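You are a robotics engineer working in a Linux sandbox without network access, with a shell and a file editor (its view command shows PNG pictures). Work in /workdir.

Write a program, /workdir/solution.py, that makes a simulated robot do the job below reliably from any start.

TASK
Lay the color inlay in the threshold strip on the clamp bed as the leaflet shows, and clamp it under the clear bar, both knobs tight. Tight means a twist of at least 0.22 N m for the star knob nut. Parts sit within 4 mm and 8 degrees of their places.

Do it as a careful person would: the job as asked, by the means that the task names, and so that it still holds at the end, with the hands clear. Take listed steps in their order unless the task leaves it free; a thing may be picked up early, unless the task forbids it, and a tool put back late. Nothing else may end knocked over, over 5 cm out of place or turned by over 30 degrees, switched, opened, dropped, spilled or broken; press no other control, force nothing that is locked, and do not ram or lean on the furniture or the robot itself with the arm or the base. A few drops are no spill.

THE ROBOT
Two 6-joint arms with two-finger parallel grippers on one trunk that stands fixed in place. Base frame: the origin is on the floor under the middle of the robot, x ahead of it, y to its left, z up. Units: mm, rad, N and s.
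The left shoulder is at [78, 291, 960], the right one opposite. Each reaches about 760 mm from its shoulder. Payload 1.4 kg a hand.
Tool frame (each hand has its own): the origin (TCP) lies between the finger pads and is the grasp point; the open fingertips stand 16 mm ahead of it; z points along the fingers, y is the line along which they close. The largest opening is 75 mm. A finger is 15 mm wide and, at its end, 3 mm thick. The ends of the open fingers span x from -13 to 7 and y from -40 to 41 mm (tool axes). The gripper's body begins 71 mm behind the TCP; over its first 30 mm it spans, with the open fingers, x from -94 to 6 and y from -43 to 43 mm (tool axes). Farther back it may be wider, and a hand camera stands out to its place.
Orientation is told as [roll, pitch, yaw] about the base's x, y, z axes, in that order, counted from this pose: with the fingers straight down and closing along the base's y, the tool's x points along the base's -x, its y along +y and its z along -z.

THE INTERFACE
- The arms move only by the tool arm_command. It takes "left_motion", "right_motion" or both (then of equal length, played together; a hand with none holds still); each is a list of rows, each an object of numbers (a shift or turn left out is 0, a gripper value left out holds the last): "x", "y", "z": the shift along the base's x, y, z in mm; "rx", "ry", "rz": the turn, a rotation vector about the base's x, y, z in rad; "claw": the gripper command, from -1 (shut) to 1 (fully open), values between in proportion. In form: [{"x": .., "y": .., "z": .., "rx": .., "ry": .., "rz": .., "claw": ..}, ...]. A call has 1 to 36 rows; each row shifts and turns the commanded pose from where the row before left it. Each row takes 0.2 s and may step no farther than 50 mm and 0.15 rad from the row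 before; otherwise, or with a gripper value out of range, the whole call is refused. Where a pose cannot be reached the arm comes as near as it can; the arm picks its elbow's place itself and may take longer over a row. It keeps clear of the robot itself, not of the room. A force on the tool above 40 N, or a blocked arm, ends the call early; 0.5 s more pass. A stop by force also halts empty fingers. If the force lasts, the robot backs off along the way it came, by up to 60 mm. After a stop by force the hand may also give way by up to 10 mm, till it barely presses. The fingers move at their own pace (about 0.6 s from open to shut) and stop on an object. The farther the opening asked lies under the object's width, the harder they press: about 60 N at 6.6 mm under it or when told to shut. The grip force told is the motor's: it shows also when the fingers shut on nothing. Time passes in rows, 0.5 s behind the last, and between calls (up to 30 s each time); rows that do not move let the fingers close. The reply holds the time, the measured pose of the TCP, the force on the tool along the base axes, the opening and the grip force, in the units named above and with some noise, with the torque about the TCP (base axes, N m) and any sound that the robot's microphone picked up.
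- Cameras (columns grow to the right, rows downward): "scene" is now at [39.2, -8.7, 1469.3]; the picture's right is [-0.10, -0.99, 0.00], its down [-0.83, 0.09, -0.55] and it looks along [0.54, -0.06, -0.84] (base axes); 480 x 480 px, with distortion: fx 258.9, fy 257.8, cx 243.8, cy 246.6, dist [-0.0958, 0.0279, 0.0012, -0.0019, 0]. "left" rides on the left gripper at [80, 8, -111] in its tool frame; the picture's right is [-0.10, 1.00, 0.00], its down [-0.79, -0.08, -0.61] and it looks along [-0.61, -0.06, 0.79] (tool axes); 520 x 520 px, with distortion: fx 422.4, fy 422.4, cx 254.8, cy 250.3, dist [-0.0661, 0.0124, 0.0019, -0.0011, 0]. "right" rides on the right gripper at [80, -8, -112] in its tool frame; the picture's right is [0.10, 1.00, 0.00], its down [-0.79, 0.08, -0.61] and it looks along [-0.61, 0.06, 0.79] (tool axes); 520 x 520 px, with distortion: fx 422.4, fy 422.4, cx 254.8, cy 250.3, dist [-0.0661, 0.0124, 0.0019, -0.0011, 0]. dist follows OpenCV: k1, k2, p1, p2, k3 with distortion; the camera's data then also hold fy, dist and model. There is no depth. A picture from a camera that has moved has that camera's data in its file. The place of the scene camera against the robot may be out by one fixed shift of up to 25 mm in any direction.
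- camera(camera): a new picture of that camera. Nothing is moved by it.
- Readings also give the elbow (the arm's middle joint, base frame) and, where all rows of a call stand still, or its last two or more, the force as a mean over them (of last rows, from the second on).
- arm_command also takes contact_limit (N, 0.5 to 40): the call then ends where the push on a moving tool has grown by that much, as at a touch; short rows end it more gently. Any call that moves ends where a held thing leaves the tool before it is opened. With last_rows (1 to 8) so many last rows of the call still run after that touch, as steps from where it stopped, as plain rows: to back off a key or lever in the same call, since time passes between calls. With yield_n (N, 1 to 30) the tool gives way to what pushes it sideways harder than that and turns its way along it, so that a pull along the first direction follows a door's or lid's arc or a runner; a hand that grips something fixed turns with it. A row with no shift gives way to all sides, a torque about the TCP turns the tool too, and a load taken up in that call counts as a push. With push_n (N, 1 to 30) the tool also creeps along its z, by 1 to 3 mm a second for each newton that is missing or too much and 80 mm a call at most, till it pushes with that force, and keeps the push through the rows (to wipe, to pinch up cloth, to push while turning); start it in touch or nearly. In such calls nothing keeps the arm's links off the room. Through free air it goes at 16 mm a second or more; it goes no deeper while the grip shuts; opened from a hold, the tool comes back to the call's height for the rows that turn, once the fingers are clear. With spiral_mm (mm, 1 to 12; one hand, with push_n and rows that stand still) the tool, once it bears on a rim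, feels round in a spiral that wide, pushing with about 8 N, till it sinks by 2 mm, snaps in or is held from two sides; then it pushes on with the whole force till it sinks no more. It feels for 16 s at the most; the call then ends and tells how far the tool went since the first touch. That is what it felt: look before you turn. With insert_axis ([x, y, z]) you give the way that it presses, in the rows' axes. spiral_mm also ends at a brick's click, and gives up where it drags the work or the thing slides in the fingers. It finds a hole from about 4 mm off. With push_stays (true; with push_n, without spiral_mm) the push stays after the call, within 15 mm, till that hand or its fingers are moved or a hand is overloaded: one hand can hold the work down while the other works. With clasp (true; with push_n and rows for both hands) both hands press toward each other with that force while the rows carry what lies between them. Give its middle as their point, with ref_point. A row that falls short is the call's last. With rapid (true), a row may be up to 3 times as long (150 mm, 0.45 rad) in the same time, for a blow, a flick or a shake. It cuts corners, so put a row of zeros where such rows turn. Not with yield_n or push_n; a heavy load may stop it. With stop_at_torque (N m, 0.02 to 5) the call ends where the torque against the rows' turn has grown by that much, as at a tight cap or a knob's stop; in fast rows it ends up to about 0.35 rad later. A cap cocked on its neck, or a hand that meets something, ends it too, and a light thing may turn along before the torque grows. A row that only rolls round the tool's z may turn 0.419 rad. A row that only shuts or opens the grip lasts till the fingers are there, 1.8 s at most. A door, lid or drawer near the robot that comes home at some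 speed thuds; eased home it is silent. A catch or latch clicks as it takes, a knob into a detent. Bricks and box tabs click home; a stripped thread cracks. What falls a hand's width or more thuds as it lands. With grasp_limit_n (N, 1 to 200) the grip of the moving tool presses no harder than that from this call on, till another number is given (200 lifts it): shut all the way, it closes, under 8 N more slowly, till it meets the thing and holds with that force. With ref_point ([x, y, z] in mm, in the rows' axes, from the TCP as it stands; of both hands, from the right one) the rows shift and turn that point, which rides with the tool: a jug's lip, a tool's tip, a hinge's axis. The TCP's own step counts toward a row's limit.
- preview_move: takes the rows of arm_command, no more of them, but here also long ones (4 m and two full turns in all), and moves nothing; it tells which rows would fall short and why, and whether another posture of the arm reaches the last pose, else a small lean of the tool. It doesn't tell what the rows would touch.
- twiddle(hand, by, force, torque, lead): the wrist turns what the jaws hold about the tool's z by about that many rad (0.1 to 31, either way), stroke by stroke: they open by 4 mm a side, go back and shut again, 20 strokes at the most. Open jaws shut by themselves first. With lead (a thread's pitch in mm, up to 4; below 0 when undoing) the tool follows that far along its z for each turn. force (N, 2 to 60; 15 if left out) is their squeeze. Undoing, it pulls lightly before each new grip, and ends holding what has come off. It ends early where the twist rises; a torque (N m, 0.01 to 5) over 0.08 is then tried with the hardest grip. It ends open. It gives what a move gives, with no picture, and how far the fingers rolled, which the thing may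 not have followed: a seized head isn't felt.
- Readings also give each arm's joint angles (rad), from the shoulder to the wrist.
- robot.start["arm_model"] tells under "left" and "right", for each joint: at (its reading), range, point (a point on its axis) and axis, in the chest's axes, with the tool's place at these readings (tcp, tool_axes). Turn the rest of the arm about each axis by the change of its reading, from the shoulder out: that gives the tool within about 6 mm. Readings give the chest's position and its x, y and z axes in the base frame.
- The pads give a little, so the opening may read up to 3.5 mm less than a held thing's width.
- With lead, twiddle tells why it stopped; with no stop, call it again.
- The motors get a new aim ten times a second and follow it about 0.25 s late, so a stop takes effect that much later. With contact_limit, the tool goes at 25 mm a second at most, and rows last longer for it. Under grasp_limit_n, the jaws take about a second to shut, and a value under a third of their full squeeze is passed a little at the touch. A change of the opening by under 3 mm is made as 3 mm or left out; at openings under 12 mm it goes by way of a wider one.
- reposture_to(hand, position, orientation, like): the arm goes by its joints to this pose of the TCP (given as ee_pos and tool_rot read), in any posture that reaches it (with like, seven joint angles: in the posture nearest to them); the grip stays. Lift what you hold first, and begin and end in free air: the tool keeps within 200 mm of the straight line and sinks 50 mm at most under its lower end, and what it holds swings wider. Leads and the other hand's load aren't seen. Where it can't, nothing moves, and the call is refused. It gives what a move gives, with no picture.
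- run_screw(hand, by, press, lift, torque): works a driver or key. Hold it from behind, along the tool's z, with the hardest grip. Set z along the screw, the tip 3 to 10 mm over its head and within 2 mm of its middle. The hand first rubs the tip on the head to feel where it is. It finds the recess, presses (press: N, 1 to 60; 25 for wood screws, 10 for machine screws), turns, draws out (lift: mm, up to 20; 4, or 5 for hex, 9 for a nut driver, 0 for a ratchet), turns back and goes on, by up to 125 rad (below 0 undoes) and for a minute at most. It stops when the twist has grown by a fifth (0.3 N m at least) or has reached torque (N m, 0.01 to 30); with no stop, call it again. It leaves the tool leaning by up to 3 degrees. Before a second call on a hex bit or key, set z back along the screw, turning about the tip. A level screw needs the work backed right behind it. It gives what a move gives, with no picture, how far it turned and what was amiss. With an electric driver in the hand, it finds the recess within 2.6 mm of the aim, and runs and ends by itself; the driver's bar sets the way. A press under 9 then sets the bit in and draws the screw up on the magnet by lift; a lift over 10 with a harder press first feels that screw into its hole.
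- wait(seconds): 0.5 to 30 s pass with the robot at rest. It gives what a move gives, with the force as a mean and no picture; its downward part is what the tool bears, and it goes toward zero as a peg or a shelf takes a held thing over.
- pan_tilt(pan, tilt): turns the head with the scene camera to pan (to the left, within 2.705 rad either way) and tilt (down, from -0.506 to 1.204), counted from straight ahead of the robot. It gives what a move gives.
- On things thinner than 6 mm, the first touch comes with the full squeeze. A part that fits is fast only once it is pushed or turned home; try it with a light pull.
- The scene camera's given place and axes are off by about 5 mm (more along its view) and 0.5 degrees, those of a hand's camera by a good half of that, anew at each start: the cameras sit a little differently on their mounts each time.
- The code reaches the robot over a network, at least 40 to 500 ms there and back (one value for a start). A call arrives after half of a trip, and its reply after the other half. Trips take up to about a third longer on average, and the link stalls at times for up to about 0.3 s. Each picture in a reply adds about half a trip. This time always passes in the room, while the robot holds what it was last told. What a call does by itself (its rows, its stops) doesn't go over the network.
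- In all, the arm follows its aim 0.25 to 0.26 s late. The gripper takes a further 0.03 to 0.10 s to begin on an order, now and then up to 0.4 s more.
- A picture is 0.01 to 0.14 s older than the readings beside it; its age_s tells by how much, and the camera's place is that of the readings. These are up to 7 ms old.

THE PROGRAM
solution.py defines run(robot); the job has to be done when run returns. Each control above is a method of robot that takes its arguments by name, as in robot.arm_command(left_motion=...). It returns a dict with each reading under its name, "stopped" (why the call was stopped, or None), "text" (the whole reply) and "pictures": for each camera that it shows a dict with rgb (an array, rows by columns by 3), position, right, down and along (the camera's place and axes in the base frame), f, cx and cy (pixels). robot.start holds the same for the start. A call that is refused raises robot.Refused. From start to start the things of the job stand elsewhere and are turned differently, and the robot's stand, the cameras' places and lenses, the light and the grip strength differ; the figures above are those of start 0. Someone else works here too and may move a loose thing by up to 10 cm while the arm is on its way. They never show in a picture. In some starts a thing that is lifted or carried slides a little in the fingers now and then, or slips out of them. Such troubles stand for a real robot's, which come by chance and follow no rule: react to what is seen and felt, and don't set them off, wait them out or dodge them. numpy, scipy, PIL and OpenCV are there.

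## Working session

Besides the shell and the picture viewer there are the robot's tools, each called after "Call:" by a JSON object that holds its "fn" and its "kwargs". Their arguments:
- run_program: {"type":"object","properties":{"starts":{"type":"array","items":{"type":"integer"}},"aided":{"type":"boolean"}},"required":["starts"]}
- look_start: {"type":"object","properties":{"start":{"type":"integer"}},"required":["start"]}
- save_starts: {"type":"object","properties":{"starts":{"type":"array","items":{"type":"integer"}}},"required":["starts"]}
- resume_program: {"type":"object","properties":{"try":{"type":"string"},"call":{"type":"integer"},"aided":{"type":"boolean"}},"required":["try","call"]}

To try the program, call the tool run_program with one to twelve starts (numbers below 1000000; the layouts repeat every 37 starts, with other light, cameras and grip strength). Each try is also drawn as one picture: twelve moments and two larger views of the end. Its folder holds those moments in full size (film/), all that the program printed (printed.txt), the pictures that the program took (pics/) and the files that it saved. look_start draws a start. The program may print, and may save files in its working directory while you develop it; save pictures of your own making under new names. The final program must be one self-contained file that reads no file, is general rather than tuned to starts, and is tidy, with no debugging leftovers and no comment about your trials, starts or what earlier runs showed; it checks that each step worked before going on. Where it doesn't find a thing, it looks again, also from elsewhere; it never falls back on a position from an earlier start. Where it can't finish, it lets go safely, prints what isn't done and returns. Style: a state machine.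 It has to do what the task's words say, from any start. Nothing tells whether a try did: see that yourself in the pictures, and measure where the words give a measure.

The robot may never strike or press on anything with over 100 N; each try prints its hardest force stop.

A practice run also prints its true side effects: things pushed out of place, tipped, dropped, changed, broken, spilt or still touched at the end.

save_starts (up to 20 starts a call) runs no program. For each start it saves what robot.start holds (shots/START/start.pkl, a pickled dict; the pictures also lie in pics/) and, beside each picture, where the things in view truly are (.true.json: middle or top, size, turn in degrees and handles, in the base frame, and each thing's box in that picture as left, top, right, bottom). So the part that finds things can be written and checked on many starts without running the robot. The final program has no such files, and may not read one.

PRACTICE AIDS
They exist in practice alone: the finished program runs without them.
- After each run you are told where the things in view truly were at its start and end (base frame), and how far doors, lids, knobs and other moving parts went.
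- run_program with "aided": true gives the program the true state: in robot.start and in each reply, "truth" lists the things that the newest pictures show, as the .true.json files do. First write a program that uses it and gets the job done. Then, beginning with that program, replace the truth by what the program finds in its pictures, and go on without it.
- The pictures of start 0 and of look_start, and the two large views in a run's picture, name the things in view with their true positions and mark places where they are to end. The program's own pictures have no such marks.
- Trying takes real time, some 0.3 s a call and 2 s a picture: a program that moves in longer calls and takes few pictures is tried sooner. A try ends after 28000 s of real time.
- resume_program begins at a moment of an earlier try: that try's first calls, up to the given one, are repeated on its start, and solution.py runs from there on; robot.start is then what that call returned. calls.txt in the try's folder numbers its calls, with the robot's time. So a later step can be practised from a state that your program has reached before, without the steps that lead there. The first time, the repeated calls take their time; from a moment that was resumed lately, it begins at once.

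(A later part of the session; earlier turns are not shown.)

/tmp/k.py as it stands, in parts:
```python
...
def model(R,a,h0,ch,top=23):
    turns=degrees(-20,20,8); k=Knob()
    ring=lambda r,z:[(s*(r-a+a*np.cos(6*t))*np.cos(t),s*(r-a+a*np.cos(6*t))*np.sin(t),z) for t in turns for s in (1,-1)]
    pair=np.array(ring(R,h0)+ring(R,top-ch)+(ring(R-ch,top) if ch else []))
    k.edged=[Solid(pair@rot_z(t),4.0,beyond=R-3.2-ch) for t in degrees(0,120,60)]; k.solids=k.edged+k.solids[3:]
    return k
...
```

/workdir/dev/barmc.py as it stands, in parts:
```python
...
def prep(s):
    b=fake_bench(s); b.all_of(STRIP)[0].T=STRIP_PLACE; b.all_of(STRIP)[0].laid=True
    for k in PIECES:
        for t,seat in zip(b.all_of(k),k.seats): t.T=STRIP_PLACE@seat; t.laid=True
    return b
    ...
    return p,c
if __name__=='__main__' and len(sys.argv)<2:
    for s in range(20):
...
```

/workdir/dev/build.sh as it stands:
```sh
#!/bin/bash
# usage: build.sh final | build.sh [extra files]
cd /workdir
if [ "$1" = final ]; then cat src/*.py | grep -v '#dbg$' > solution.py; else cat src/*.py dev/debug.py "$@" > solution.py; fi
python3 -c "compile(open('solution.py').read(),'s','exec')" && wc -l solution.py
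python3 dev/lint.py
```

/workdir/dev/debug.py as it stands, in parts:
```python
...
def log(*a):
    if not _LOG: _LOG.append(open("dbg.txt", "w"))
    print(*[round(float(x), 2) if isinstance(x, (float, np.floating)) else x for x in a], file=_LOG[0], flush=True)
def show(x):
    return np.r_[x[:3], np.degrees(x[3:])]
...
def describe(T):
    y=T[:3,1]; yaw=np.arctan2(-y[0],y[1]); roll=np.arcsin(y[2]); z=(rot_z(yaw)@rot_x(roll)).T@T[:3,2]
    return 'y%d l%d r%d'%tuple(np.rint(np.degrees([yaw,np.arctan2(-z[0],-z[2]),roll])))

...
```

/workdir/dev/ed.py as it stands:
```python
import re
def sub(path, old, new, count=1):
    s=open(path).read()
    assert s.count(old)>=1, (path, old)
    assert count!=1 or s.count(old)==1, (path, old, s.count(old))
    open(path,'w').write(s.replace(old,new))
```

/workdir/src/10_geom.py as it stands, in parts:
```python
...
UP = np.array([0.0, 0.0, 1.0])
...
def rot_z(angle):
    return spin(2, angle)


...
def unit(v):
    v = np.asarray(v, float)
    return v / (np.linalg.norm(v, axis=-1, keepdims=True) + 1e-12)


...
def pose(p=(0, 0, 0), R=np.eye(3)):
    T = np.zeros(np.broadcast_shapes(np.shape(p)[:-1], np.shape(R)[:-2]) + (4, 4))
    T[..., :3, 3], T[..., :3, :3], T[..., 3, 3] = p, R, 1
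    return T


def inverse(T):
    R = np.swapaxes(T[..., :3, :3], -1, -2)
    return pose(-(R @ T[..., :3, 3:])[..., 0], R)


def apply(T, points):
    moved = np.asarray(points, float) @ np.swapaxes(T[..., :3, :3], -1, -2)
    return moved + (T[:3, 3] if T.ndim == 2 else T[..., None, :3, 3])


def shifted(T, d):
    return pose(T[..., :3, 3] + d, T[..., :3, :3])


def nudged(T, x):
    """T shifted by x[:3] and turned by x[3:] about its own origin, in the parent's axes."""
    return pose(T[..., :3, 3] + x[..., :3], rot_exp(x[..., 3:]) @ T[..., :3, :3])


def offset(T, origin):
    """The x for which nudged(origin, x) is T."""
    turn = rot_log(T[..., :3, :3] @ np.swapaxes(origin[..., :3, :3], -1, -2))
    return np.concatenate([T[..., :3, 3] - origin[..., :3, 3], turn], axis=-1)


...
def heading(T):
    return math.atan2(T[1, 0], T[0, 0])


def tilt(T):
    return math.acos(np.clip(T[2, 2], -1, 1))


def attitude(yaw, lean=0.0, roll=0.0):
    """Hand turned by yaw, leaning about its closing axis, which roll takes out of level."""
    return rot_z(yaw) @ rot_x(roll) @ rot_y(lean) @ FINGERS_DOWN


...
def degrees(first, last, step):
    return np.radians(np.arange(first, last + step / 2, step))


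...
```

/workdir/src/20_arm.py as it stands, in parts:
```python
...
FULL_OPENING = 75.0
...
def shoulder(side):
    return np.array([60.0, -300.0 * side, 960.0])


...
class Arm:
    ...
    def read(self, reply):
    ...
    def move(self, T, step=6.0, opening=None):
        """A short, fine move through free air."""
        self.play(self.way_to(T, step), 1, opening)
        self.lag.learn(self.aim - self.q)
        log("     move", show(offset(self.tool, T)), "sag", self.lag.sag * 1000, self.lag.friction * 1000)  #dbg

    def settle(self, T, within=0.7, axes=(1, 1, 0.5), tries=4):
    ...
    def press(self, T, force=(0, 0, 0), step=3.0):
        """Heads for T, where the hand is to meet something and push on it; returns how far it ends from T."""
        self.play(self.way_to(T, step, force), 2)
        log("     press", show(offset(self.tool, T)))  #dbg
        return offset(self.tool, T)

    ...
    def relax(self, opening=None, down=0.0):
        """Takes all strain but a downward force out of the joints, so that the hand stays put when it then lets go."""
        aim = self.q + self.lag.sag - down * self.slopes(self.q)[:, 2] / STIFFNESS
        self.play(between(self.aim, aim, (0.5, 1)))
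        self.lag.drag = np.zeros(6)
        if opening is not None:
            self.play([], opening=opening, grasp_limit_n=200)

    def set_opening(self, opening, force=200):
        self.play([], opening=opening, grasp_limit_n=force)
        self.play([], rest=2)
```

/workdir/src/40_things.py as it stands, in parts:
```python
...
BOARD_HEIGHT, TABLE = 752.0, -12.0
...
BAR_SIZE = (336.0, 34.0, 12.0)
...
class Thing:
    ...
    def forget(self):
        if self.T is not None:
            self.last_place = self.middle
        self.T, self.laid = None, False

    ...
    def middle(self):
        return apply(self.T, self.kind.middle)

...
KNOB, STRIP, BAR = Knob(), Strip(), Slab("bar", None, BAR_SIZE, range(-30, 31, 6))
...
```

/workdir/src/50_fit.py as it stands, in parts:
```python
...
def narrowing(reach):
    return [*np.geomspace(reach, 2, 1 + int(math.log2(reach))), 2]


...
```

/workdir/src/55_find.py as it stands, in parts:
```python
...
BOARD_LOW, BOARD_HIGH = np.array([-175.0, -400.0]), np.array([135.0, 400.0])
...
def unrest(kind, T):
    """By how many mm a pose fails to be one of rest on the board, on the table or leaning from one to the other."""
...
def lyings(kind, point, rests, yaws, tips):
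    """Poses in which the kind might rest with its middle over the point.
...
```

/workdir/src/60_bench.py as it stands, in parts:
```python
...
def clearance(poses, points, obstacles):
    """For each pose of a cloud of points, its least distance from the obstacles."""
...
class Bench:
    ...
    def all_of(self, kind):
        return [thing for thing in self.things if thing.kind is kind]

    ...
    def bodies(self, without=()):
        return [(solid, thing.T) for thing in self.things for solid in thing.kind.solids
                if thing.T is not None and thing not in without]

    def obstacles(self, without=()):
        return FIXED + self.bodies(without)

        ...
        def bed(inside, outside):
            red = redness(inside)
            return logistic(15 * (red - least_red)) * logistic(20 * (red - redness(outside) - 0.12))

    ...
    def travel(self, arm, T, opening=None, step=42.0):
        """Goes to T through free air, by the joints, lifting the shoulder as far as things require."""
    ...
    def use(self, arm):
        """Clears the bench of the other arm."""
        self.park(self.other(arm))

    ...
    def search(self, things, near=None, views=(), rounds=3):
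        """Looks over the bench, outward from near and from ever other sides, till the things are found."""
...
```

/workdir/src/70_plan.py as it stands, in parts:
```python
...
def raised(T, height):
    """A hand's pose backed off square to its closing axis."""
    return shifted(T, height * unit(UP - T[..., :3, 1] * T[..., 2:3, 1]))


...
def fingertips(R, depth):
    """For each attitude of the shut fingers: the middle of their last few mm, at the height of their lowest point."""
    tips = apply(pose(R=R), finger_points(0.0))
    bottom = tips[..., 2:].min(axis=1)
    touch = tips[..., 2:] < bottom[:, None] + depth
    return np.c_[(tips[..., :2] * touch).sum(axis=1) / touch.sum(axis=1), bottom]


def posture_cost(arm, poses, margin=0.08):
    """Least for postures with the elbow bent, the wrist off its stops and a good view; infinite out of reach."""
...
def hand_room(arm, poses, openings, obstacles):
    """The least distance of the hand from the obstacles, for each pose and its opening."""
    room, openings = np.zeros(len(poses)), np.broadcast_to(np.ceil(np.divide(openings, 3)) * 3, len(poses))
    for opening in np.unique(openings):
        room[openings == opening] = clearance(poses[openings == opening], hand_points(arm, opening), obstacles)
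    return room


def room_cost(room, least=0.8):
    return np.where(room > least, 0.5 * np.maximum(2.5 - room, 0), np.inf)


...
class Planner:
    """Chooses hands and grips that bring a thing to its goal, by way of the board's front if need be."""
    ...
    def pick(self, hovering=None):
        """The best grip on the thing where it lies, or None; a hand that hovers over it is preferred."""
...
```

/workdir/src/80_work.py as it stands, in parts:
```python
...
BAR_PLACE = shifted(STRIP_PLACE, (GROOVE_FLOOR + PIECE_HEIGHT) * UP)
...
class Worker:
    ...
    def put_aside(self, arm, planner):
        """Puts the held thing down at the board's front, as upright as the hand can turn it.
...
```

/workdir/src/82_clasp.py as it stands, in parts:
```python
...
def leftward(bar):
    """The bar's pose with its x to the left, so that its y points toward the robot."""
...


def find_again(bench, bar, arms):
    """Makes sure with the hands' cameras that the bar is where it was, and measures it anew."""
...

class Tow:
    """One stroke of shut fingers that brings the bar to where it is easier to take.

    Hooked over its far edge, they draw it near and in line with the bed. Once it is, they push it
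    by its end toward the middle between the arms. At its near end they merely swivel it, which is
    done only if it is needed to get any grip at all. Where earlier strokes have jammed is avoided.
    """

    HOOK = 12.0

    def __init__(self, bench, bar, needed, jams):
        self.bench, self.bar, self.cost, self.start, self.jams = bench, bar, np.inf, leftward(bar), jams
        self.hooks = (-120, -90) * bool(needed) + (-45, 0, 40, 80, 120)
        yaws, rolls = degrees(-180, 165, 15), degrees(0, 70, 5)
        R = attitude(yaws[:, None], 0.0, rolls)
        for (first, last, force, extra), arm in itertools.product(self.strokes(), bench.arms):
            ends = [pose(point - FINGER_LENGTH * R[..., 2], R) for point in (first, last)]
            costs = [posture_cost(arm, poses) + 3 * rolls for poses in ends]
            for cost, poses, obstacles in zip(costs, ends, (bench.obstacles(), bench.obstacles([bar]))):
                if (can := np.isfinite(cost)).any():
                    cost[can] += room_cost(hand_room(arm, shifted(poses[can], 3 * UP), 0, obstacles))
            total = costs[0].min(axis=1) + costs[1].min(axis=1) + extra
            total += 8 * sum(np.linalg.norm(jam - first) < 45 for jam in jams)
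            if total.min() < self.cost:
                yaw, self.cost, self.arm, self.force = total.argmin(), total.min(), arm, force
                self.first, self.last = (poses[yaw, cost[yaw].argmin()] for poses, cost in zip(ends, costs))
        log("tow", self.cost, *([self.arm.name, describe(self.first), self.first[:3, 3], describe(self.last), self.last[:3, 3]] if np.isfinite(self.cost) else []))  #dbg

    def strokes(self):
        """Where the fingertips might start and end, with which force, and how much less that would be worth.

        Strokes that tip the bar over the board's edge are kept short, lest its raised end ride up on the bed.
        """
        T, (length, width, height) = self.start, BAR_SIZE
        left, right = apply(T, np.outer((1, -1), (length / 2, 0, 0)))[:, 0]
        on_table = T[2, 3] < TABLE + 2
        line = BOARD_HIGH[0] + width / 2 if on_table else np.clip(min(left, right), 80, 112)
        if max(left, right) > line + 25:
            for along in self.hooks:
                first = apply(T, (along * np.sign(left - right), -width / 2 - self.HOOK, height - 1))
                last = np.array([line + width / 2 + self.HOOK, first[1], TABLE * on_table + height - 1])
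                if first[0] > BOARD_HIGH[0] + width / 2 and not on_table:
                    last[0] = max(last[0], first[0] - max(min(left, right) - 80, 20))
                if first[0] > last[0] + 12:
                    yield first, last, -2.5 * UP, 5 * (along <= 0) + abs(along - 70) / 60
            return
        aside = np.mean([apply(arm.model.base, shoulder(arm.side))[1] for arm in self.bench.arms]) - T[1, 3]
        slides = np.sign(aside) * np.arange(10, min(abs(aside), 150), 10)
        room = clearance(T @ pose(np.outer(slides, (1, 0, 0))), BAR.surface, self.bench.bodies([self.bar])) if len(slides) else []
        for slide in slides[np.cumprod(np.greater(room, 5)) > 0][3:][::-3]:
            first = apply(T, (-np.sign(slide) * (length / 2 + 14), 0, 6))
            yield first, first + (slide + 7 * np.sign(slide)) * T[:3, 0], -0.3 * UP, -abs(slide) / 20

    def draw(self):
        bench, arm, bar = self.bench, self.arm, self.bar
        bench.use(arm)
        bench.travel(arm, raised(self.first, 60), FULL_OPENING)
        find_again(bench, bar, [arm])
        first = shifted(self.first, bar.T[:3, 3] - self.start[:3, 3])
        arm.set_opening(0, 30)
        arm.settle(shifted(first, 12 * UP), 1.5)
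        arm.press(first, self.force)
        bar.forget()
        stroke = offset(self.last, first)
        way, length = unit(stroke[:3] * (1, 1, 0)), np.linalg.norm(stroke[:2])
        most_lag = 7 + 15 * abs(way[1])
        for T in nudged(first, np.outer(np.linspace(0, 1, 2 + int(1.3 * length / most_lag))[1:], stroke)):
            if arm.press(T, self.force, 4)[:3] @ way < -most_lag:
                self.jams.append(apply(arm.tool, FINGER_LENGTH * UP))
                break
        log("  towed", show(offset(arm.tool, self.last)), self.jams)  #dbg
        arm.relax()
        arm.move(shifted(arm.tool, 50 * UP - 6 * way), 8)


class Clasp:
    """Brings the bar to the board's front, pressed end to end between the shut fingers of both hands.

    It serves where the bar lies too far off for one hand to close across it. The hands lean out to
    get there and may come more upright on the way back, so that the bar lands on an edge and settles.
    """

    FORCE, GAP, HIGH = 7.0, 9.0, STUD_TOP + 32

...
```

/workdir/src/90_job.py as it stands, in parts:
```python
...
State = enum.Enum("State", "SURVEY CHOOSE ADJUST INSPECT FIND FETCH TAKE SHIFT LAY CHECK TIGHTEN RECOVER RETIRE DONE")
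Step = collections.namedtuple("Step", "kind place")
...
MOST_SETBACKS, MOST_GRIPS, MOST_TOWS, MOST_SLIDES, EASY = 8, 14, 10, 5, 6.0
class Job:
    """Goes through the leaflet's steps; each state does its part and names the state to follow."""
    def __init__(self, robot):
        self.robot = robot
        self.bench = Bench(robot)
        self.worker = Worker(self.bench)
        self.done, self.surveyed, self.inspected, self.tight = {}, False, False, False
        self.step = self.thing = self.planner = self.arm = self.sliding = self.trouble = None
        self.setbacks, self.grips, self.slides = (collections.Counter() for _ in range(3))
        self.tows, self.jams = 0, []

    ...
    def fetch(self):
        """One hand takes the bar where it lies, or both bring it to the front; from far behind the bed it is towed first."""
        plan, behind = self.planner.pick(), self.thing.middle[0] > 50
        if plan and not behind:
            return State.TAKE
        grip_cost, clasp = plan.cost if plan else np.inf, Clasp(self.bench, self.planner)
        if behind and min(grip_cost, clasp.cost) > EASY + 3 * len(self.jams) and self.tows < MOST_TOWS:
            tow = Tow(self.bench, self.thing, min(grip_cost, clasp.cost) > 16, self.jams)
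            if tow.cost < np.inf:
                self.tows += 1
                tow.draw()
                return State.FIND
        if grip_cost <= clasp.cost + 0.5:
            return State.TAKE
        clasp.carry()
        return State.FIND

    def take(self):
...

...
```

```bash
cd /workdir && cat src/55_find.py
```

```text
# ----------------------------------------------------------------- finding loose parts

BOARD_LOW, BOARD_HIGH = np.array([-175.0, -400.0]), np.array([135.0, 400.0])
ROOM_LOW, ROOM_HIGH = np.array([-225.0, -540.0]), np.array([245.0, 540.0])
BARE_WOOD = np.array([(x, y, 0) for x in range(-170, 131, 10) for y in range(-395, 396, 10) if abs(x) > 65 or abs(y) > 190])
TURNS = degrees(0, 337.5, 22.5)
SHIFTS = np.array([(u, v) for u in range(-14, 15) for v in range(-14, 15) if (u + v) % 2 == 0 and math.hypot(u, v) < 14.5])
TIPS = np.radians([0 * UP, *(tip * axis for tip in (-42, -26, -11, 11, 26, 42) for axis in np.eye(3)[:2])])
MAP_CELL = 3.0


def off_board(points):
    """How far points lie outside the board's outline, below zero inside."""
    return np.maximum(BOARD_LOW - points[..., :2], points[..., :2] - BOARD_HIGH).max(axis=-1)


def nearest_edge(point):
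    """The way out over the edge of the board that is nearest to the point."""
    k = np.argmax(np.r_[BOARD_LOW - point[:2], point[:2] - BOARD_HIGH])
    return np.eye(3)[k % 2] * (1 if k > 1 else -1)


def unrest(kind, T):
    """By how many mm a pose fails to be one of rest on the board, on the table or leaning from one to the other."""
    cloud = apply(T, kind.rim)
    outside, z = off_board(cloud), cloud[..., 2]
    to_board = np.where(z < 0, np.maximum(outside, z), np.hypot(np.maximum(outside, 0), z)).min(axis=-1)
    to_table = z.min(axis=-1) - TABLE
    level = (T[..., None, 2, :3] * kind.rests[:, 2]).sum(-1).max(axis=-1) > 0.9995
    overhang = np.maximum(off_board(T[..., :3, 3] + T[..., :3, :3] @ kind.middle), 0)
    lying = np.minimum(np.hypot(to_board, overhang), np.hypot(to_table, np.minimum(to_board, 0)))
    return np.where(level, lying, np.hypot(to_board, to_table))


def lyings(kind, point, rests, yaws, tips):
    """Poses in which the kind might rest with its middle over the point.

    It tips about the board's edge, or a piece about one of its own two edges that face out most.
    """
    outside, near = off_board(point), kind.radius + 12
    ways = [(0, 0.0, 0)] * int(outside < near) + [(0, TABLE, 0)] * int(outside > -near)
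    ways += [(tip, TABLE, hinge) for tip in tips for hinge in range(3 if kind in PIECES else 1) if abs(outside) < near]
    rest, yaw, way = grid(rests, yaws, range(len(ways)))
    tip, level, hinge = np.array(ways)[way].T
    R, out = rot_z(yaw) @ kind.rests[rest], nearest_edge(point)
    faces = kind.solids[0].planes[:, :3] @ np.swapaxes(R, 1, 2)
    own = faces[np.arange(len(R)), np.argsort(faces @ out, axis=1)[np.arange(len(R)), -hinge.astype(int)]]
    R = rot_exp(tip[:, None] * unit(np.cross(UP, np.where(hinge[:, None] > 0, own, out)))) @ R
    p = point - R @ kind.middle
    p[:, 2] = level - (R[:, 2] @ kind.corners.T).min(axis=1)
    keep = (hinge == 0) | (abs(own @ out - 0.8) < 0.185)
    return pose(p, R)[keep], rest[keep]


class Patch:
    """Part of a picture at about a pixel a mm, with a map of the edges that face each way."""

    HALF = 50

    def __init__(self, view, kind, pixel, covers=()):
        self.view, self.kind, self.pixel, self.covers = view, kind, pixel, covers
        self.ray = unit(view.T[:3, :3] @ view.rays([pixel])[0])
        self.scale = view.focal[0] / np.linalg.norm(view.on_level([pixel], 6)[0] - view.T[:3, 3])
        steps = np.arange(-self.HALF, self.HALF + 1.0)
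        at = pixel + self.scale * np.stack(np.meshgrid(steps, steps), axis=-1)
        colours = view.sample(at, cv2.GaussianBlur(view.image, (0, 0), 0.6 * self.scale))
        self.free = view.is_free(at)
        self.like = kind.likeness(colours, view.wood).astype(np.float32)
        down, right = np.gradient(hues(colours) * (2, 2, 1), axis=(0, 1))
        self.maps = []
        for c, s in zip(np.cos(TURNS), np.sin(TURNS)):
            across, along = (np.linalg.norm(a * right + b * down, axis=-1) for a, b in ((c, s), (-s, c)))
            inside = np.roll(self.like, (round(2.6 * s), round(2.6 * c)), axis=(0, 1))
            edge = across - 0.7 * along
            edge = np.clip(1.35 * edge / np.maximum(cv2.dilate(edge, np.ones((3, 3))), 0.13), 0, 1)
            self.maps.append(np.where(self.free, edge * inside, 0.45))
        self.maps = np.array(self.maps, np.float32)

    def aimed(self, T, rest, shifts):
        """The poses slid level so that their crowns show at the shifts from the patch's centre."""
        crown = apply(T, self.kind.crowns[rest][:, None])[:, 0]
        return shifted(T, self.view.on_level(self.pixel + self.scale * shifts, crown[:, 2]) - crown)

    def scores(self, T, shifts):
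        """For each pose and shift: the worth of the outline that is found, and its share of the whole."""
        points, tangents, a, b, lengths = (np.vstack([getattr(solid, name) for solid in self.kind.edged])
                                           for name in ("points", "tangents", "face_a", "face_b", "lengths"))
        sight, up = -self.ray @ T[:, :3, :3], T[:, 2, :3]
        seen_a, seen_b = sight @ a.T > 0.1, sight @ b.T > 0.1
        at, ahead, out = ((self.view.project(apply(T, p)) - self.pixel) / self.scale
                          for p in (points, points + tangents, points + a + b))
        along = ahead - at
        weight = (seen_a | seen_b) * np.linalg.norm(along, axis=-1) * lengths[:, 0] / 4
        weight *= np.where(np.minimum(up @ a.T, up @ b.T) < -0.7, 0.4, 1)
        weight *= np.where(seen_a & seen_b, np.clip(abs(up @ (a - b).T), 0.3, 1) ** 2, 1)
        if self.covers:
            weight *= unhidden(apply(T, points).reshape(-1, 3), self.view.T[:3, 3], self.covers, 0.0, 3.0).reshape(weight.shape)
        if self.kind is KNOB:
            hub_end = (self.view.project(T[:, None, :3, 3]) - self.pixel) / self.scale
            weight *= (np.linalg.norm(at - hub_end, axis=-1) > HUB_RADIUS + 5) | (sight[:, 2:] > 0)
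        across = along[..., ::-1] * (1, -1)
        across *= np.sign((across * (out - at)).sum(-1, keepdims=True))
        turn = np.rint(np.arctan2(across[..., 1], across[..., 0]) / TURNS[1]).astype(int) % len(TURNS)
        size, room = 2 * self.HALF + 1, self.HALF - abs(shifts).max()
        u, v = np.moveaxis(np.clip(np.rint(at), -room, room).astype(int) + self.HALF, -1, 0)
        cells, steps = (turn * size + v) * size + u, shifts @ (1, size)
        found = np.array([w @ self.maps.ravel()[c[:, None] + steps] for w, c in zip(weight.astype(np.float32), cells)])
        whole = weight.sum(axis=1, keepdims=True)
        return found - 0.45 * whole, found / (whole + 1e-6)


def thing_outline(kind, T=None, covers=()):
    """The outline for fit_edges of a loose part, less what the covers hide of it near pose T."""

    def outline(view, eye, reach):
        def alike(inside, outside):
            return kind.likeness(inside, view.wood)

        def tinted(inside, outside):
            return logistic(60 * (view.tint(inside) - view.tint(outside) - 0.03))

        for solid in kind.edged:
            points, tangents, out = edge_points(solid, eye, kind not in (BAR, KNOB) and reach < 5, 0.25 * (kind in PIECES))
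            keep = unhidden(points, eye, [(s, np.eye(4)) for s in kind.solids if s is not solid], 0.0, 1.0)
            keep &= unhidden(points, eye, [(s, inverse(T) @ place) for s, place in covers], 1.5, 3.5)
            yield points[keep], tangents[keep], out[keep], alike if kind.colour else tinted

    return outline


def best_fit(views, kind, starts, doubt, covers, reach):
    """Fits a thing from each starting pose, searching near and far, and keeps the fit that finds most of its outline."""
    fits = [fit_edges(views, T, thing_outline(kind, T, covers), doubt, reaches)
            for T in starts for reaches in ((3, 2, 2), narrowing(reach))]
    return max(fits, key=lambda fit: fit.count * fit.share)


def unhidden(points, eye, covers, margin, lift):
    """Which points eye can see past the covers, once they are lifted a little toward it."""
    keep = np.ones(len(points), bool)
    lifted = points + lift * unit(eye - points)
    for solid, T in covers:
        back = inverse(T)
        keep &= ~solid.hides(apply(back, eye), apply(back, lifted), margin)
    return keep


def resting_doubt(kind, T, reach=3.0):
    """How far off a resting pose may be: little in height and tilt unless it leans."""
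    tips = np.full(2, 0.003)
    if (kind.rests[:, 2] @ T[2, :3]).max() < 0.9995:
        tips = 0.5 / kind.radius + 0.025 * abs(np.cross(UP, nearest_edge(T[:3, 3]))[:2])
    return spread(reach, reach, 0.3 + 10 * tips.max(), *tips, reach / kind.radius)


def match(view, kind, pixel):
    """The best resting pose of a small part near a pixel: its worth, the share of its outline found, the pose."""
    patch, point = Patch(view, kind, pixel), view.on_level([pixel], 6)[0]
    best = (-math.inf, 0.0, None)
    for rests, yaws in (([0], np.arange(0, kind.period, 0.1)), (range(1, len(kind.rests)), degrees(0, 352.5, 7.5))):
        T, rest = lyings(kind, point, rests, yaws, degrees(14, 46, 4))
        T = patch.aimed(T, rest, np.zeros((len(T), 2)))
        misses = unrest(kind, T)
        likely = misses < max(4.5, misses.min() + 1)
        T, rest = T[likely], rest[likely]
        worth = patch.scores(T, SHIFTS)[0]
        T = patch.aimed(T, rest, SHIFTS[worth.argmax(axis=1)])
        worth = worth.max(axis=1) - np.maximum(unrest(kind, T) - 0.5, 0)
        for _ in range(4):
            k = worth.argmax()
            worth[(T[:, :3, :3] * T[k, :3, :3]).sum(axis=(1, 2)) > 2.9] -= 1.0
            worth[k] = -math.inf
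            fitted = fit_edges([view], T[k], thing_outline(kind), resting_doubt(kind, T[k]), (3, 2, 2)).T
            value, share = (float(a[0, 0]) for a in patch.scores(fitted[None], np.zeros((1, 2), int)))
            value -= max(unrest(kind, fitted) - 0.5, 0) + 1.5 * (rest[k] > 0)
            if kind is KNOB and abs(fitted[2, 2]) > 0.7:
                end = view.project(apply(fitted, lathe([(6, KNOB_HEIGHT * (fitted[2, 2] > 0))])))
                value -= 6 * abs(kind.likeness(view.sample(end[None]), view.wood).mean() - (fitted[2, 2] > 0))
            best = max(best, (value, share, fitted), key=lambda found: found[0])
        if best[1] > 0.8 and off_board(point) < -10:
            break
    return best


class Relief:
    """The heights of the bed, of what is laid on it and of the board round it, on a grid of millimetres."""

    LOW, SIZE = np.array([-130, -250]), (260, 500)

    def __init__(self, bodies):
        self.heights = np.zeros(self.SIZE, np.float32)
        for corners in sorted((apply(T, solid.corners) + solid.fillet * UP for solid, T in bodies), key=lambda c: c[:, 2].max()):
            outline = cv2.convexHull(np.int32(16 * (corners[:, :2] - self.LOW)[:, ::-1]))
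            cv2.fillConvexPoly(self.heights, outline, float(corners[:, 2].max()), shift=4)
        self.heights = cv2.erode(self.heights, np.ones((5, 5)))

    def afloat(self, points):
        """By how many mm a body with these points fails to touch, or sinks in."""
        cells = np.clip(np.rint(points[..., :2] - self.LOW).astype(int), 0, np.subtract(self.SIZE, 1))
        return np.maximum(abs((points[..., 2] - self.heights[cells[..., 0], cells[..., 1]]).min(axis=-1)) - 0.5, 0)

    def settled(self, points, T, sight):
        """The nearest pose along the sight at which the points touch."""
        ways = np.arange(-20, 21.0)
        poses = shifted(T, np.outer(ways, sight))
        return poses[np.argmin(self.afloat(apply(poses, points)) + 0.3 * abs(ways))]


def match_perched(view, kind, pixel, relief, covers):
    """Like match, for a small part that lies on the bed or on what is laid there, or leans from one to another."""
    patch, best = Patch(view, kind, pixel, covers), (-math.inf, 0.0, None)
    doubt = spread(3, 3, 1, 0.12, 0.12, 0.15) + np.pad(9 * np.outer(patch.ray, patch.ray), (0, 3))
    for rests in ([0], range(1, len(kind.rests))):
        rest, yaw, tip, level = grid(rests, degrees(0, 352.5, 7.5), range(len(TIPS)), (5, BED_TOP + GROOVE_FLOOR))
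        R = rot_exp(TIPS[tip]) @ rot_z(yaw) @ kind.rests[rest]
        T = patch.aimed(pose(np.outer(level - lowest(R, kind.corners), UP), R), rest, np.zeros((len(R), 2)))
        worth = patch.scores(T, SHIFTS)[0]
        T = patch.aimed(T, rest, SHIFTS[worth.argmax(axis=1)])
        for k, depth in itertools.product(np.argsort(4 * np.linalg.norm(TIPS[tip], axis=1) - worth.max(axis=1))[:6], (-10, 0, 10)):
            fitted = relief.settled(kind.rim, shifted(T[k], depth * patch.ray), patch.ray)
            for reaches in ((4, 3, 2), (3, 2, 2)):
                fitted = fit_edges([view], fitted, thing_outline(kind, fitted, covers), doubt, reaches).T
            value, share = (float(a[0, 0]) for a in patch.scores(fitted[None], np.zeros((1, 2), int)))
            tipped = math.acos(min(kind.rests[rest[k], 2] @ fitted[2, :3], 1))
            high = np.clip(apply(fitted, kind.rim)[:, 2].min() - BED_TOP - GROOVE_FLOOR, 0, 3)
            value -= 1.5 * (rest[k] > 0) + 5 * tipped + 0.8 * high + relief.afloat(apply(fitted, kind.rim))
            log("    perch", rest[k], value, share, apply(fitted, kind.middle), np.degrees(heading(fitted)), np.degrees(tilt(fitted)))  #dbg
            best = max(best, (value, share, fitted), key=lambda found: found[0])
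        if best[1] > 0.85:
            break
    return best


def seeds(view):
    """Even patches of the parts' colours, of about a part's size: pairs of colour and middle pixel."""
    smooth = hues(cv2.GaussianBlur(view.image, (0, 0), 1.0)) - view.wood
    names = list(HUES)
    label = np.argmin([(((smooth - HUES[name]) * HUE_WEIGHTS) ** 2).sum(-1) for name in names], axis=0)
    even = np.linalg.norm(np.gradient(smooth[..., 2]), axis=0) < 0.06
    masks = [(piece.colour, (label == names.index(piece.colour)) & even) for piece in PIECES]
    dark = (label == names.index("black")).astype(np.uint8) & view.free
    hollows = np.zeros_like(dark)
    for contour in cv2.findContours(cv2.morphologyEx(dark, cv2.MORPH_OPEN, np.ones((2, 2), np.uint8)),
                                    cv2.RETR_EXTERNAL, cv2.CHAIN_APPROX_SIMPLE)[0]:
        if len(contour) > 8 and np.ptp(contour, axis=0).max() < 150:
            cv2.fillConvexPoly(hollows, cv2.convexHull(contour), 1)
    found = []
    for colour, mask in masks + [("black", hollows > dark)]:
        mask = cv2.morphologyEx(mask.astype(np.uint8) & view.free, cv2.MORPH_OPEN, np.ones((4, 4), np.uint8))
        _, _, stats, middles = cv2.connectedComponentsWithStats(mask, connectivity=4)
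        for (_, _, width, height, area), pixel in zip(stats[1:], middles[1:]):
            point = view.on_level([pixel], 6)[0]
            size = np.linalg.norm(point - view.T[:3, 3]) / view.focal[0]
            inside = np.all(point[:2] > ROOM_LOW) and np.all(point[:2] < ROOM_HIGH)
            if inside and size < 1.25 and area * size ** 2 > 70 and max(width, height) * size < 70:
                found.append((-area, colour, pixel))
    return [(colour, pixel) for _, colour, pixel in sorted(found, key=lambda seed: seed[0])]


def slab_map(views, kind):
    """A map of the bench from above: above zero where the long part's colour shows, below where it does not."""
    xs, ys = (np.arange(low, high, MAP_CELL) for low, high in zip(ROOM_LOW, ROOM_HIGH))
    cells = np.stack(np.meshgrid(xs, ys, 6.0, indexing="ij"), axis=-1)[:, :, 0]
    votes, weights = 0, 1e-3
    for view in views:
        pixels = view.project(cells)
        colours = view.sample(pixels, cv2.blur(view.image, (3, 3)))
        if kind is BAR:
            shows = abs(view.tint(colours) - 0.135) < 0.09
        else:
            hue = hues(colours) - view.wood
            shows = (np.linalg.norm((hue - HUES["white"])[..., :2], axis=-1) < 0.15) & (hue[..., 2] > 0.06)
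            shows &= cells[..., 0] < BOARD_HIGH[0] + 60
        weight = view.is_free(pixels) * (400 / np.linalg.norm(cells - view.T[:3, 3], axis=-1)) ** 4
        votes, weights = votes + weight * (2.0 * shows - 1), weights + weight
    return (votes / weights).astype(np.float32)


def match_slab(views, kind, covers):
    """The resting pose of a long part that shows whole in the pictures taken together, or None."""
    chart, best = slab_map(views, kind), (0.0, None, None)
    sizes = [np.rint(np.add(kind.size[1::-1], rim) / MAP_CELL / 2).astype(int) * 2 + 1 for rim in (-8, 2, 20)]
    for yaw in degrees(0, 177.5, 2.5):
        kernels = [np.zeros((129, 129), np.float32) for _ in sizes]
        for kernel, size in zip(kernels, sizes):
            corners = cv2.boxPoints(((64, 64), tuple(map(float, size - 1)), -math.degrees(yaw)))
            cv2.fillConvexPoly(kernel, np.int32(16 * corners), 1.0, shift=4)
        ring = kernels[2] - kernels[1]
        score = cv2.filter2D(chart, -1, kernels[0] / kernels[0].sum() - ring / ring.sum(), borderType=cv2.BORDER_CONSTANT)
        if score.max() > best[0]:
            best = (score.max(), yaw, ROOM_LOW + MAP_CELL * np.array(np.unravel_index(score.argmax(), score.shape)))
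    log("slab", kind.name, best[0], best[1], best[2])  #dbg
    if best[0] < 0.9:
        return None
    return refit_slab(views, kind, pose([*best[2], 0], rot_z(best[1])), covers, 12, 0.4)


def refit_slab(views, kind, T, covers, reach, least_share):
    """Fits a long part near T in each way that it may rest there; None if it does not show there."""
    best, covers = (least_share, None), [*covers, (BOARD, pose(-2 * UP))]
    for way in range(3):
        fitted = T
        for reaches in (narrowing(reach), (3, 2, 2)):
            poses = lyings(kind, apply(fitted, kind.middle), [0], [heading(fitted)], degrees(3, 45, 0.5))[0]
            poses = poses[np.where(poses[:, 2, 2] < 0.9995, 2, poses[:, 2, 3] < -1) == way]
            if len(poses) == 0 or unrest(kind, poses).min() > 7:
                break
            fitted = poses[unrest(kind, poses).argmin()]
            fit = fit_edges(views, fitted, thing_outline(kind, fitted, covers), resting_doubt(kind, fitted, 6), reaches)
            fitted = fit.T
        else:
            log("  way", way, fit.share, fit.count, float(unrest(kind, fitted)), fitted[:3, 3], np.degrees(tilt(fitted)))  #dbg
            if fit.count > 22:
                best = max(best, (fit.share - 0.03 * unrest(kind, fitted), fitted), key=lambda found: found[0])
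    if best[0] < 0.8 and clearance(T, kind.surface, [(BED_SIDES, np.eye(4))]) < 30:
        doubt = in_axes(T[:3, :3], spread(10, 6, 0.7, 0.1, 0.004, 0.03))
        fits = [best_fit(views, kind, [start], doubt, covers, reach) for start in (T, *propped(kind, T, views[-1]))]
        fit = max(fits, key=lambda fit: fit.count * fit.share * (clearance(fit.T, kind.rim, covers) > -3))
        log("  propped", fit.share, fit.count, fit.T[:3, 3], np.degrees(tilt(fit.T)))  #dbg
        if fit.count > 30:
            best = max(best, (fit.share - 0.15, fit.T), key=lambda found: found[0])
    return best[1]


def propped(kind, T, view):
    """Poses of a long part that show much like T, with an end or a side up on the bed or on the inlay."""
    pixels = view.project(apply(T, kind.middle + np.outer((1, -1), (kind.size[0] / 2, 0, 0))))
    ways = [(levels, 0) for levels in itertools.product((0, BED_TOP, 2 * BED_TOP), repeat=2) if any(levels)]
    for levels, roll in ways + [((BED_TOP / 2.3,) * 2, roll) for roll in (0.65, -0.65)]:
        a, b = view.on_level(pixels, np.add(levels, kind.middle[2]))
        x, y, z = unit(a - b)
        yield pose((a + b) / 2, rot_z(math.atan2(y, x)) @ rot_y(-math.asin(z)) @ rot_x(roll)) @ pose(-kind.middle)
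```

```bash
cd /workdir && python3 - <<'EOF'
exec(open('dev/ed.py').read())
s=open('src/82_clasp.py').read()
a=s.index('class Tow:'); b=s.index('class Clasp:')
new='''class Tow:
    """One stroke of shut fingers that bear on the bar and drag it to where it is easier to take.

    They draw it near and in line with the bed; once it is, also toward the middle between the arms.
    At its near end they merely swivel it, which is done only if it is needed to get any grip at all.
    The places where earlier strokes have failed are avoided.
    """

    FORCE, DRAG = 4.0, 1.4

    def __init__(self, bench, bar, needed, failures):
        self.bench, self.bar, self.cost, self.start, self.failures = bench, bar, np.inf, leftward(bar), failures
        self.spots = (-145, -120, -90) * bool(needed) + (-60, -30, 0, 40, 80, 120)
        yaws, rolls = degrees(-180, 165, 15), degrees(0, 70, 5)
        R = attitude(yaws[:, None], 0.0, rolls)
        tips = fingertips(R.reshape(-1, 3, 3), 1.0).reshape(len(yaws), len(rolls), 3)
        for (first, last, extra), arm in itertools.product(self.strokes(), bench.arms):
            ends = [pose(point - tips, R) for point in (first, last)]
            costs = [posture_cost(arm, poses) + 3 * rolls for poses in ends]
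            for cost, poses in zip(costs, ends):
                if (can := np.isfinite(cost)).any():
                    cost[can] += room_cost(hand_room(arm, shifted(poses[can], 4 * UP), 0, bench.obstacles([bar])))
            total = costs[0].min(axis=1) + costs[1].min(axis=1) + extra
            total += 4 * sum(np.linalg.norm(failure - first) < 25 for failure in failures)
            if total.min() < self.cost:
                yaw, self.cost, self.arm, self.point = total.argmin(), total.min(), arm, first
                self.first, self.last = (poses[yaw, cost[yaw].argmin()] for poses, cost in zip(ends, costs))
        log("tow", self.cost, *([self.arm.name, describe(self.first), self.point, describe(self.last), self.last[:3, 3] - self.first[:3, 3]] if np.isfinite(self.cost) else []))  #dbg

    def strokes(self):
        """Where the fingertips might start and end, and how much less that would be worth.

        Strokes that tip the bar over the board's edge are kept short, lest its raised end ride up on the bed.
        """
        T, (length, width, height) = self.start, BAR_SIZE
        left, right = apply(T, np.outer((1, -1), (length / 2, 0, 0)))[:, 0]
        on_table = T[2, 3] < TABLE + 2
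        line = BOARD_HIGH[0] + width / 2 - 5 if on_table else np.clip(min(left, right), 80, 112)
        in_line = max(left, right) < line + 28
        aside = np.mean([apply(arm.model.base, shoulder(arm.side))[1] for arm in self.bench.arms]) - T[1, 3]
        slides = np.sign(aside) * np.arange(0, min(abs(aside), 150) * in_line + 1, 10)
        room = clearance(shifted(T, np.outer(slides, (0, 1, 0))), BAR.surface, self.bench.bodies([self.bar]))
        slides = slides[np.cumprod((room > 5) | (slides == 0)) > 0]
        for along, slide in itertools.product(self.spots, slides[::-4]):
            first = apply(T, (along * np.sign(left - right), 5, height))
            last = np.array([min(line - 5, first[0]), first[1] + slide, TABLE * on_table + height])
            if first[0] > BOARD_HIGH[0] and not on_table:
                last[0] = max(last[0], first[0] - max(min(left, right) - 80, 20))
            if first[0] - last[0] > 12 or abs(slide) > 35:
                yield first, last, abs(along - 40 * (not in_line)) / 30 - abs(slide) / 20

    def draw(self):
        bench, arm, bar = self.bench, self.arm, self.bar
        bench.use(arm)
        bench.travel(arm, raised(self.first, 60), FULL_OPENING)
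        find_again(bench, bar, [arm])
        spot = apply(inverse(self.start), self.point)
        point = apply(leftward(bar), spot)
        first = shifted(self.first, point - self.point)
        arm.set_opening(0, 30)
        arm.settle(shifted(first, 14 * UP), 1.5)
        arm.press(first, -self.FORCE * UP)
        bar.forget()
        stroke = offset(self.last, first)
        way, length = unit(stroke[:3] * (1, 1, 0)), np.linalg.norm(stroke[:2])
        for T in nudged(first, np.outer(np.linspace(0, 1, 2 + int(length / 10))[1:], stroke)):
            error = arm.press(T, self.DRAG * way - self.FORCE * UP, 4)[:3]
            if error @ way < -8 - 15 * abs(way[1]) or error[2] < -10:
                break
        log("  towed", show(offset(arm.tool, self.last)))  #dbg
        arm.relax()
        arm.move(shifted(arm.tool, 50 * UP), 8)
        bench.search([bar], bar.last_place)
        if bar.T is not None and np.linalg.norm(apply(leftward(bar), spot) - point) < length / 3:
            self.failures.append(point)


'''
open('src/82_clasp.py','w').write(s[:a]+new+s[b:])
sub('src/90_job.py','self.tows, self.jams = 0, []','self.tows, self.failed_tows = 0, []')
sub('src/90_job.py','EASY + 3 * len(self.jams)','EASY + 3 * len(self.failed_tows)')
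sub('src/90_job.py','> 16, self.jams)','> 16, self.failed_tows)')
sub('src/55_find.py','''        for reaches in (narrowing(reach), (3, 2, 2)):
            poses = lyings(kind, apply(fitted''','''        for reaches, most_unrest in ((narrowing(reach), 13), ((3, 2, 2), 7)):
            poses = lyings(kind, apply(fitted''')
sub('src/55_find.py','unrest(kind, poses).min() > 7:','unrest(kind, poses).min() > most_unrest:')
EOF
cat > dev/t_tow.py <<'EOF'
sys_argv=None
import sys; sys.argv=['x','y']
exec(open('/workdir/dev/barmc.py').read())
def rep(tag,b):
    bar=b.all_of(BAR)[0]; t0=time.time(); pl=Planner(b,bar,BAR_PLACE); p=pl.pick(); c=Clasp(b,pl); g=p.cost if p else np.inf
    s=f"{tag} {np.rint(bar.middle)} h{np.degrees(heading(bar.T))%180:.0f} t{np.degrees(tilt(bar.T)):.0f} grip {g:.1f} clasp {c.cost:.1f}"
    if min(g,c.cost)>EASY:
        t1=time.time(); t=Tow(b,bar,min(g,c.cost)>16,[])
        s+=f" | tow {t.cost:.1f}"
        if t.cost<99: s+=f" {t.arm.name[0]} {describe(t.first)} at {np.rint(apply(inverse(t.start),t.point)[0])} {np.rint(t.point)} by {np.rint(t.last[:3,3]+fingertips(t.last[None,:3,:3],1.0)[0]-t.point)} ({time.time()-t1:.1f}s)"
    print(s,flush=True)
if __name__=='__main__':
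  for s in range(20):
    b=prep(s)
    if b.all_of(BAR)[0].T is not None: rep((s,BEDS[s]),b)
  b=prep(7); bar=b.all_of(BAR)[0]
  for x,y,h in ((250,-83,80),(220,-78,73),(204,-75,72),(157,-69,91),(169,-26,93),(153,20,90),(165,20,90),(175,20,90),(200,20,90),(200,100,105),(230,20,90),(153,-150,90),(153,170,90)):
    bar.T=pose((x,y,-12),rot_z(np.radians(h))); rep('table',b)
EOF
dev/build.sh >/dev/null; python3 dev/t_tow.py
```

```text
(0, (567, -70)) [154. -32.   3.] h106 t8 grip inf clasp inf | tow 6.6 r y-90 l0 r45 at -40.0 [161. -72.   8.] by [-27.   0.   4.] (0.2s)
(1, (517, -20)) [130. -34.   6.] h96 t0 grip 8.8 clasp 1.9
(2, (517, 30)) [193. -78.  -6.] h90 t0 grip inf clasp 2.6
(3, (517, -20)) [100.   0.   6.] h90 t0 grip 6.4 clasp 1.0
(4, (417, -70)) [161. 141.   2.] h72 t7 grip 5.8 clasp inf
(5, (517, 80)) [100.   0.   6.] h90 t0 grip 3.9 clasp 1.8
(6, (567, 30)) [118. -34.   6.] h85 t0 grip 17.3 clasp 1.9
(7, (567, -20)) [162. -65.   2.] h103 t9 grip inf clasp 10.1 | tow 6.7 r y-90 l0 r45 at -40.0 [ 167. -105.    8.] by [-44.   0.   4.] (0.1s)
(8, (467, -20)) [ 168. -116.   -6.] h89 t0 grip 8.2 clasp 2.9
(9, (567, -20)) [ 136. -160.    6.] h76 t12 grip 16.2 clasp inf | tow 5.5 r y-90 l0 r35 at 0.0 [ 133. -159.   13.] by [-43.   0.  -1.] (0.2s)
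(10, (567, -20)) [159.  14.   2.] h105 t8 grip inf clasp inf | tow 9.1 r y-75 l0 r55 at -40.0 [165. -26.   7.] by [-35.   0.   5.] (0.2s)
(11, (517, 80)) [ 96. 109.   6.] h85 t0 grip 2.8 clasp inf
(12, (567, -70)) [ 143. -162.    5.] h70 t9 grip 18.5 clasp inf | tow 5.6 r y-90 l0 r40 at 40.0 [ 153. -123.   10.] by [-20.   0.   2.] (0.2s)
(13, (467, -120)) [130.  10.   6.] h86 t0 grip 1.6 clasp inf
(14, (467, -20)) [145.  -2.   3.] h85 t17 grip 8.5 clasp 1.7
(15, (517, 30)) [100.   0.   6.] h90 t0 grip 7.4 clasp 1.2
(16, (567, -70)) [100.   0.   6.] h90 t0 grip 16.1 clasp 2.1
(17, (517, 30)) [100.   0.   6.] h90 t0 grip 7.4 clasp 1.1
(18, (467, 80)) [167.  -2.   2.] h106 t7 grip 6.8 clasp 3.5
(19, (517, -70)) [128. -17.   6.] h89 t0 grip 7.8 clasp 2.2
table [250. -83.  -6.] h80 t0 grip inf clasp inf | tow 14.7 r y-90 l0 r65 at -120.0 [ 224. -200.    0.] by [-82.   0.   0.] (0.2s)
table [220. -78.  -6.] h73 t0 grip inf clasp inf | tow 11.6 r y-90 l0 r55 at -60.0 [ 198. -134.    0.] by [-56.   0.   0.] (0.2s)
table [204. -75.  -6.] h72 t0 grip inf clasp inf | tow 10.8 r y-90 l0 r55 at -30.0 [ 190. -102.    0.] by [-48.   0.   0.] (0.2s)
table [157. -69.  -6.] h91 t0 grip inf clasp 3.5
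table [169. -26.  -6.] h93 t0 grip inf clasp 3.3
table [153.  20.  -6.] h90 t0 grip inf clasp 2.5
table [165.  20.  -6.] h90 t0 grip inf clasp 2.9
table [175.  20.  -6.] h90 t0 grip inf clasp 3.3
table [200.  20.  -6.] h90 t0 grip inf clasp 4.7
table [200. 100.  -6.] h105 t0 grip inf clasp inf | tow 10.2 l y-120 l0 r55 at 30.0 [187. 128.   0.] by [-45.   0.   0.] (0.2s)
table [230.  20.  -6.] h90 t0 grip inf clasp inf | tow inf
table [ 153. -150.   -6.] h90 t0 grip inf clasp 8.5 | tow 0.4 r y-90 l0 r40 at 0.0 [ 148. -150.    0.] by [ -6. 150.   0.] (0.4s)
table [153. 170.  -6.] h90 t0 grip inf clasp 5.6
```

```bash
cd /workdir && python3 - <<'EOF'
exec(open('dev/ed.py').read())
sub('src/82_clasp.py','(-145, -120, -90) * bool(needed) + (-60, -30, 0, 40, 80, 120)','(-160, -125, -90) * bool(needed) + (-60, -30, 0, 40, 80, 120, 160)')
EOF
cat > dev/x_bar.py <<'EOF'

# practice only: fetches the bar and nothing else, with its true place logged
def truth_bar(bench):
    r=bench.robot.camera(camera="scene")
    return [(t["centre"],t["yaw"],t["tilt"]) for t in r.get("truth",[]) if t["name"].startswith("clear")]
def _choose(self):
    if self.step is None:
        self.step=Step(BAR,0); self.thing=self.bench.all_of(BAR)[0]; self.planner=Planner(self.bench,self.thing,BAR_PLACE)
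    return State.FIND
Job.choose=_choose
_fetch=Job.fetch
def _f(self):
    log("  BAR",self.thing.middle,np.degrees(heading(self.thing.T)),np.degrees(tilt(self.thing.T)),truth_bar(self.bench))
    if self.thing.middle[0]<-60: return State.RETIRE
    return _fetch(self)
Job.fetch=_f
def _lay(self):
    self.worker.put_aside(self.arm,self.planner); return State.RETIRE
Job.lay=_lay
EOF
dev/build.sh dev/x_bar.py | head -1
```

```text
2907 solution.py
Exception ignored on flushing sys.stdout:
BrokenPipeError: [Errno 32] Broken pipe
```

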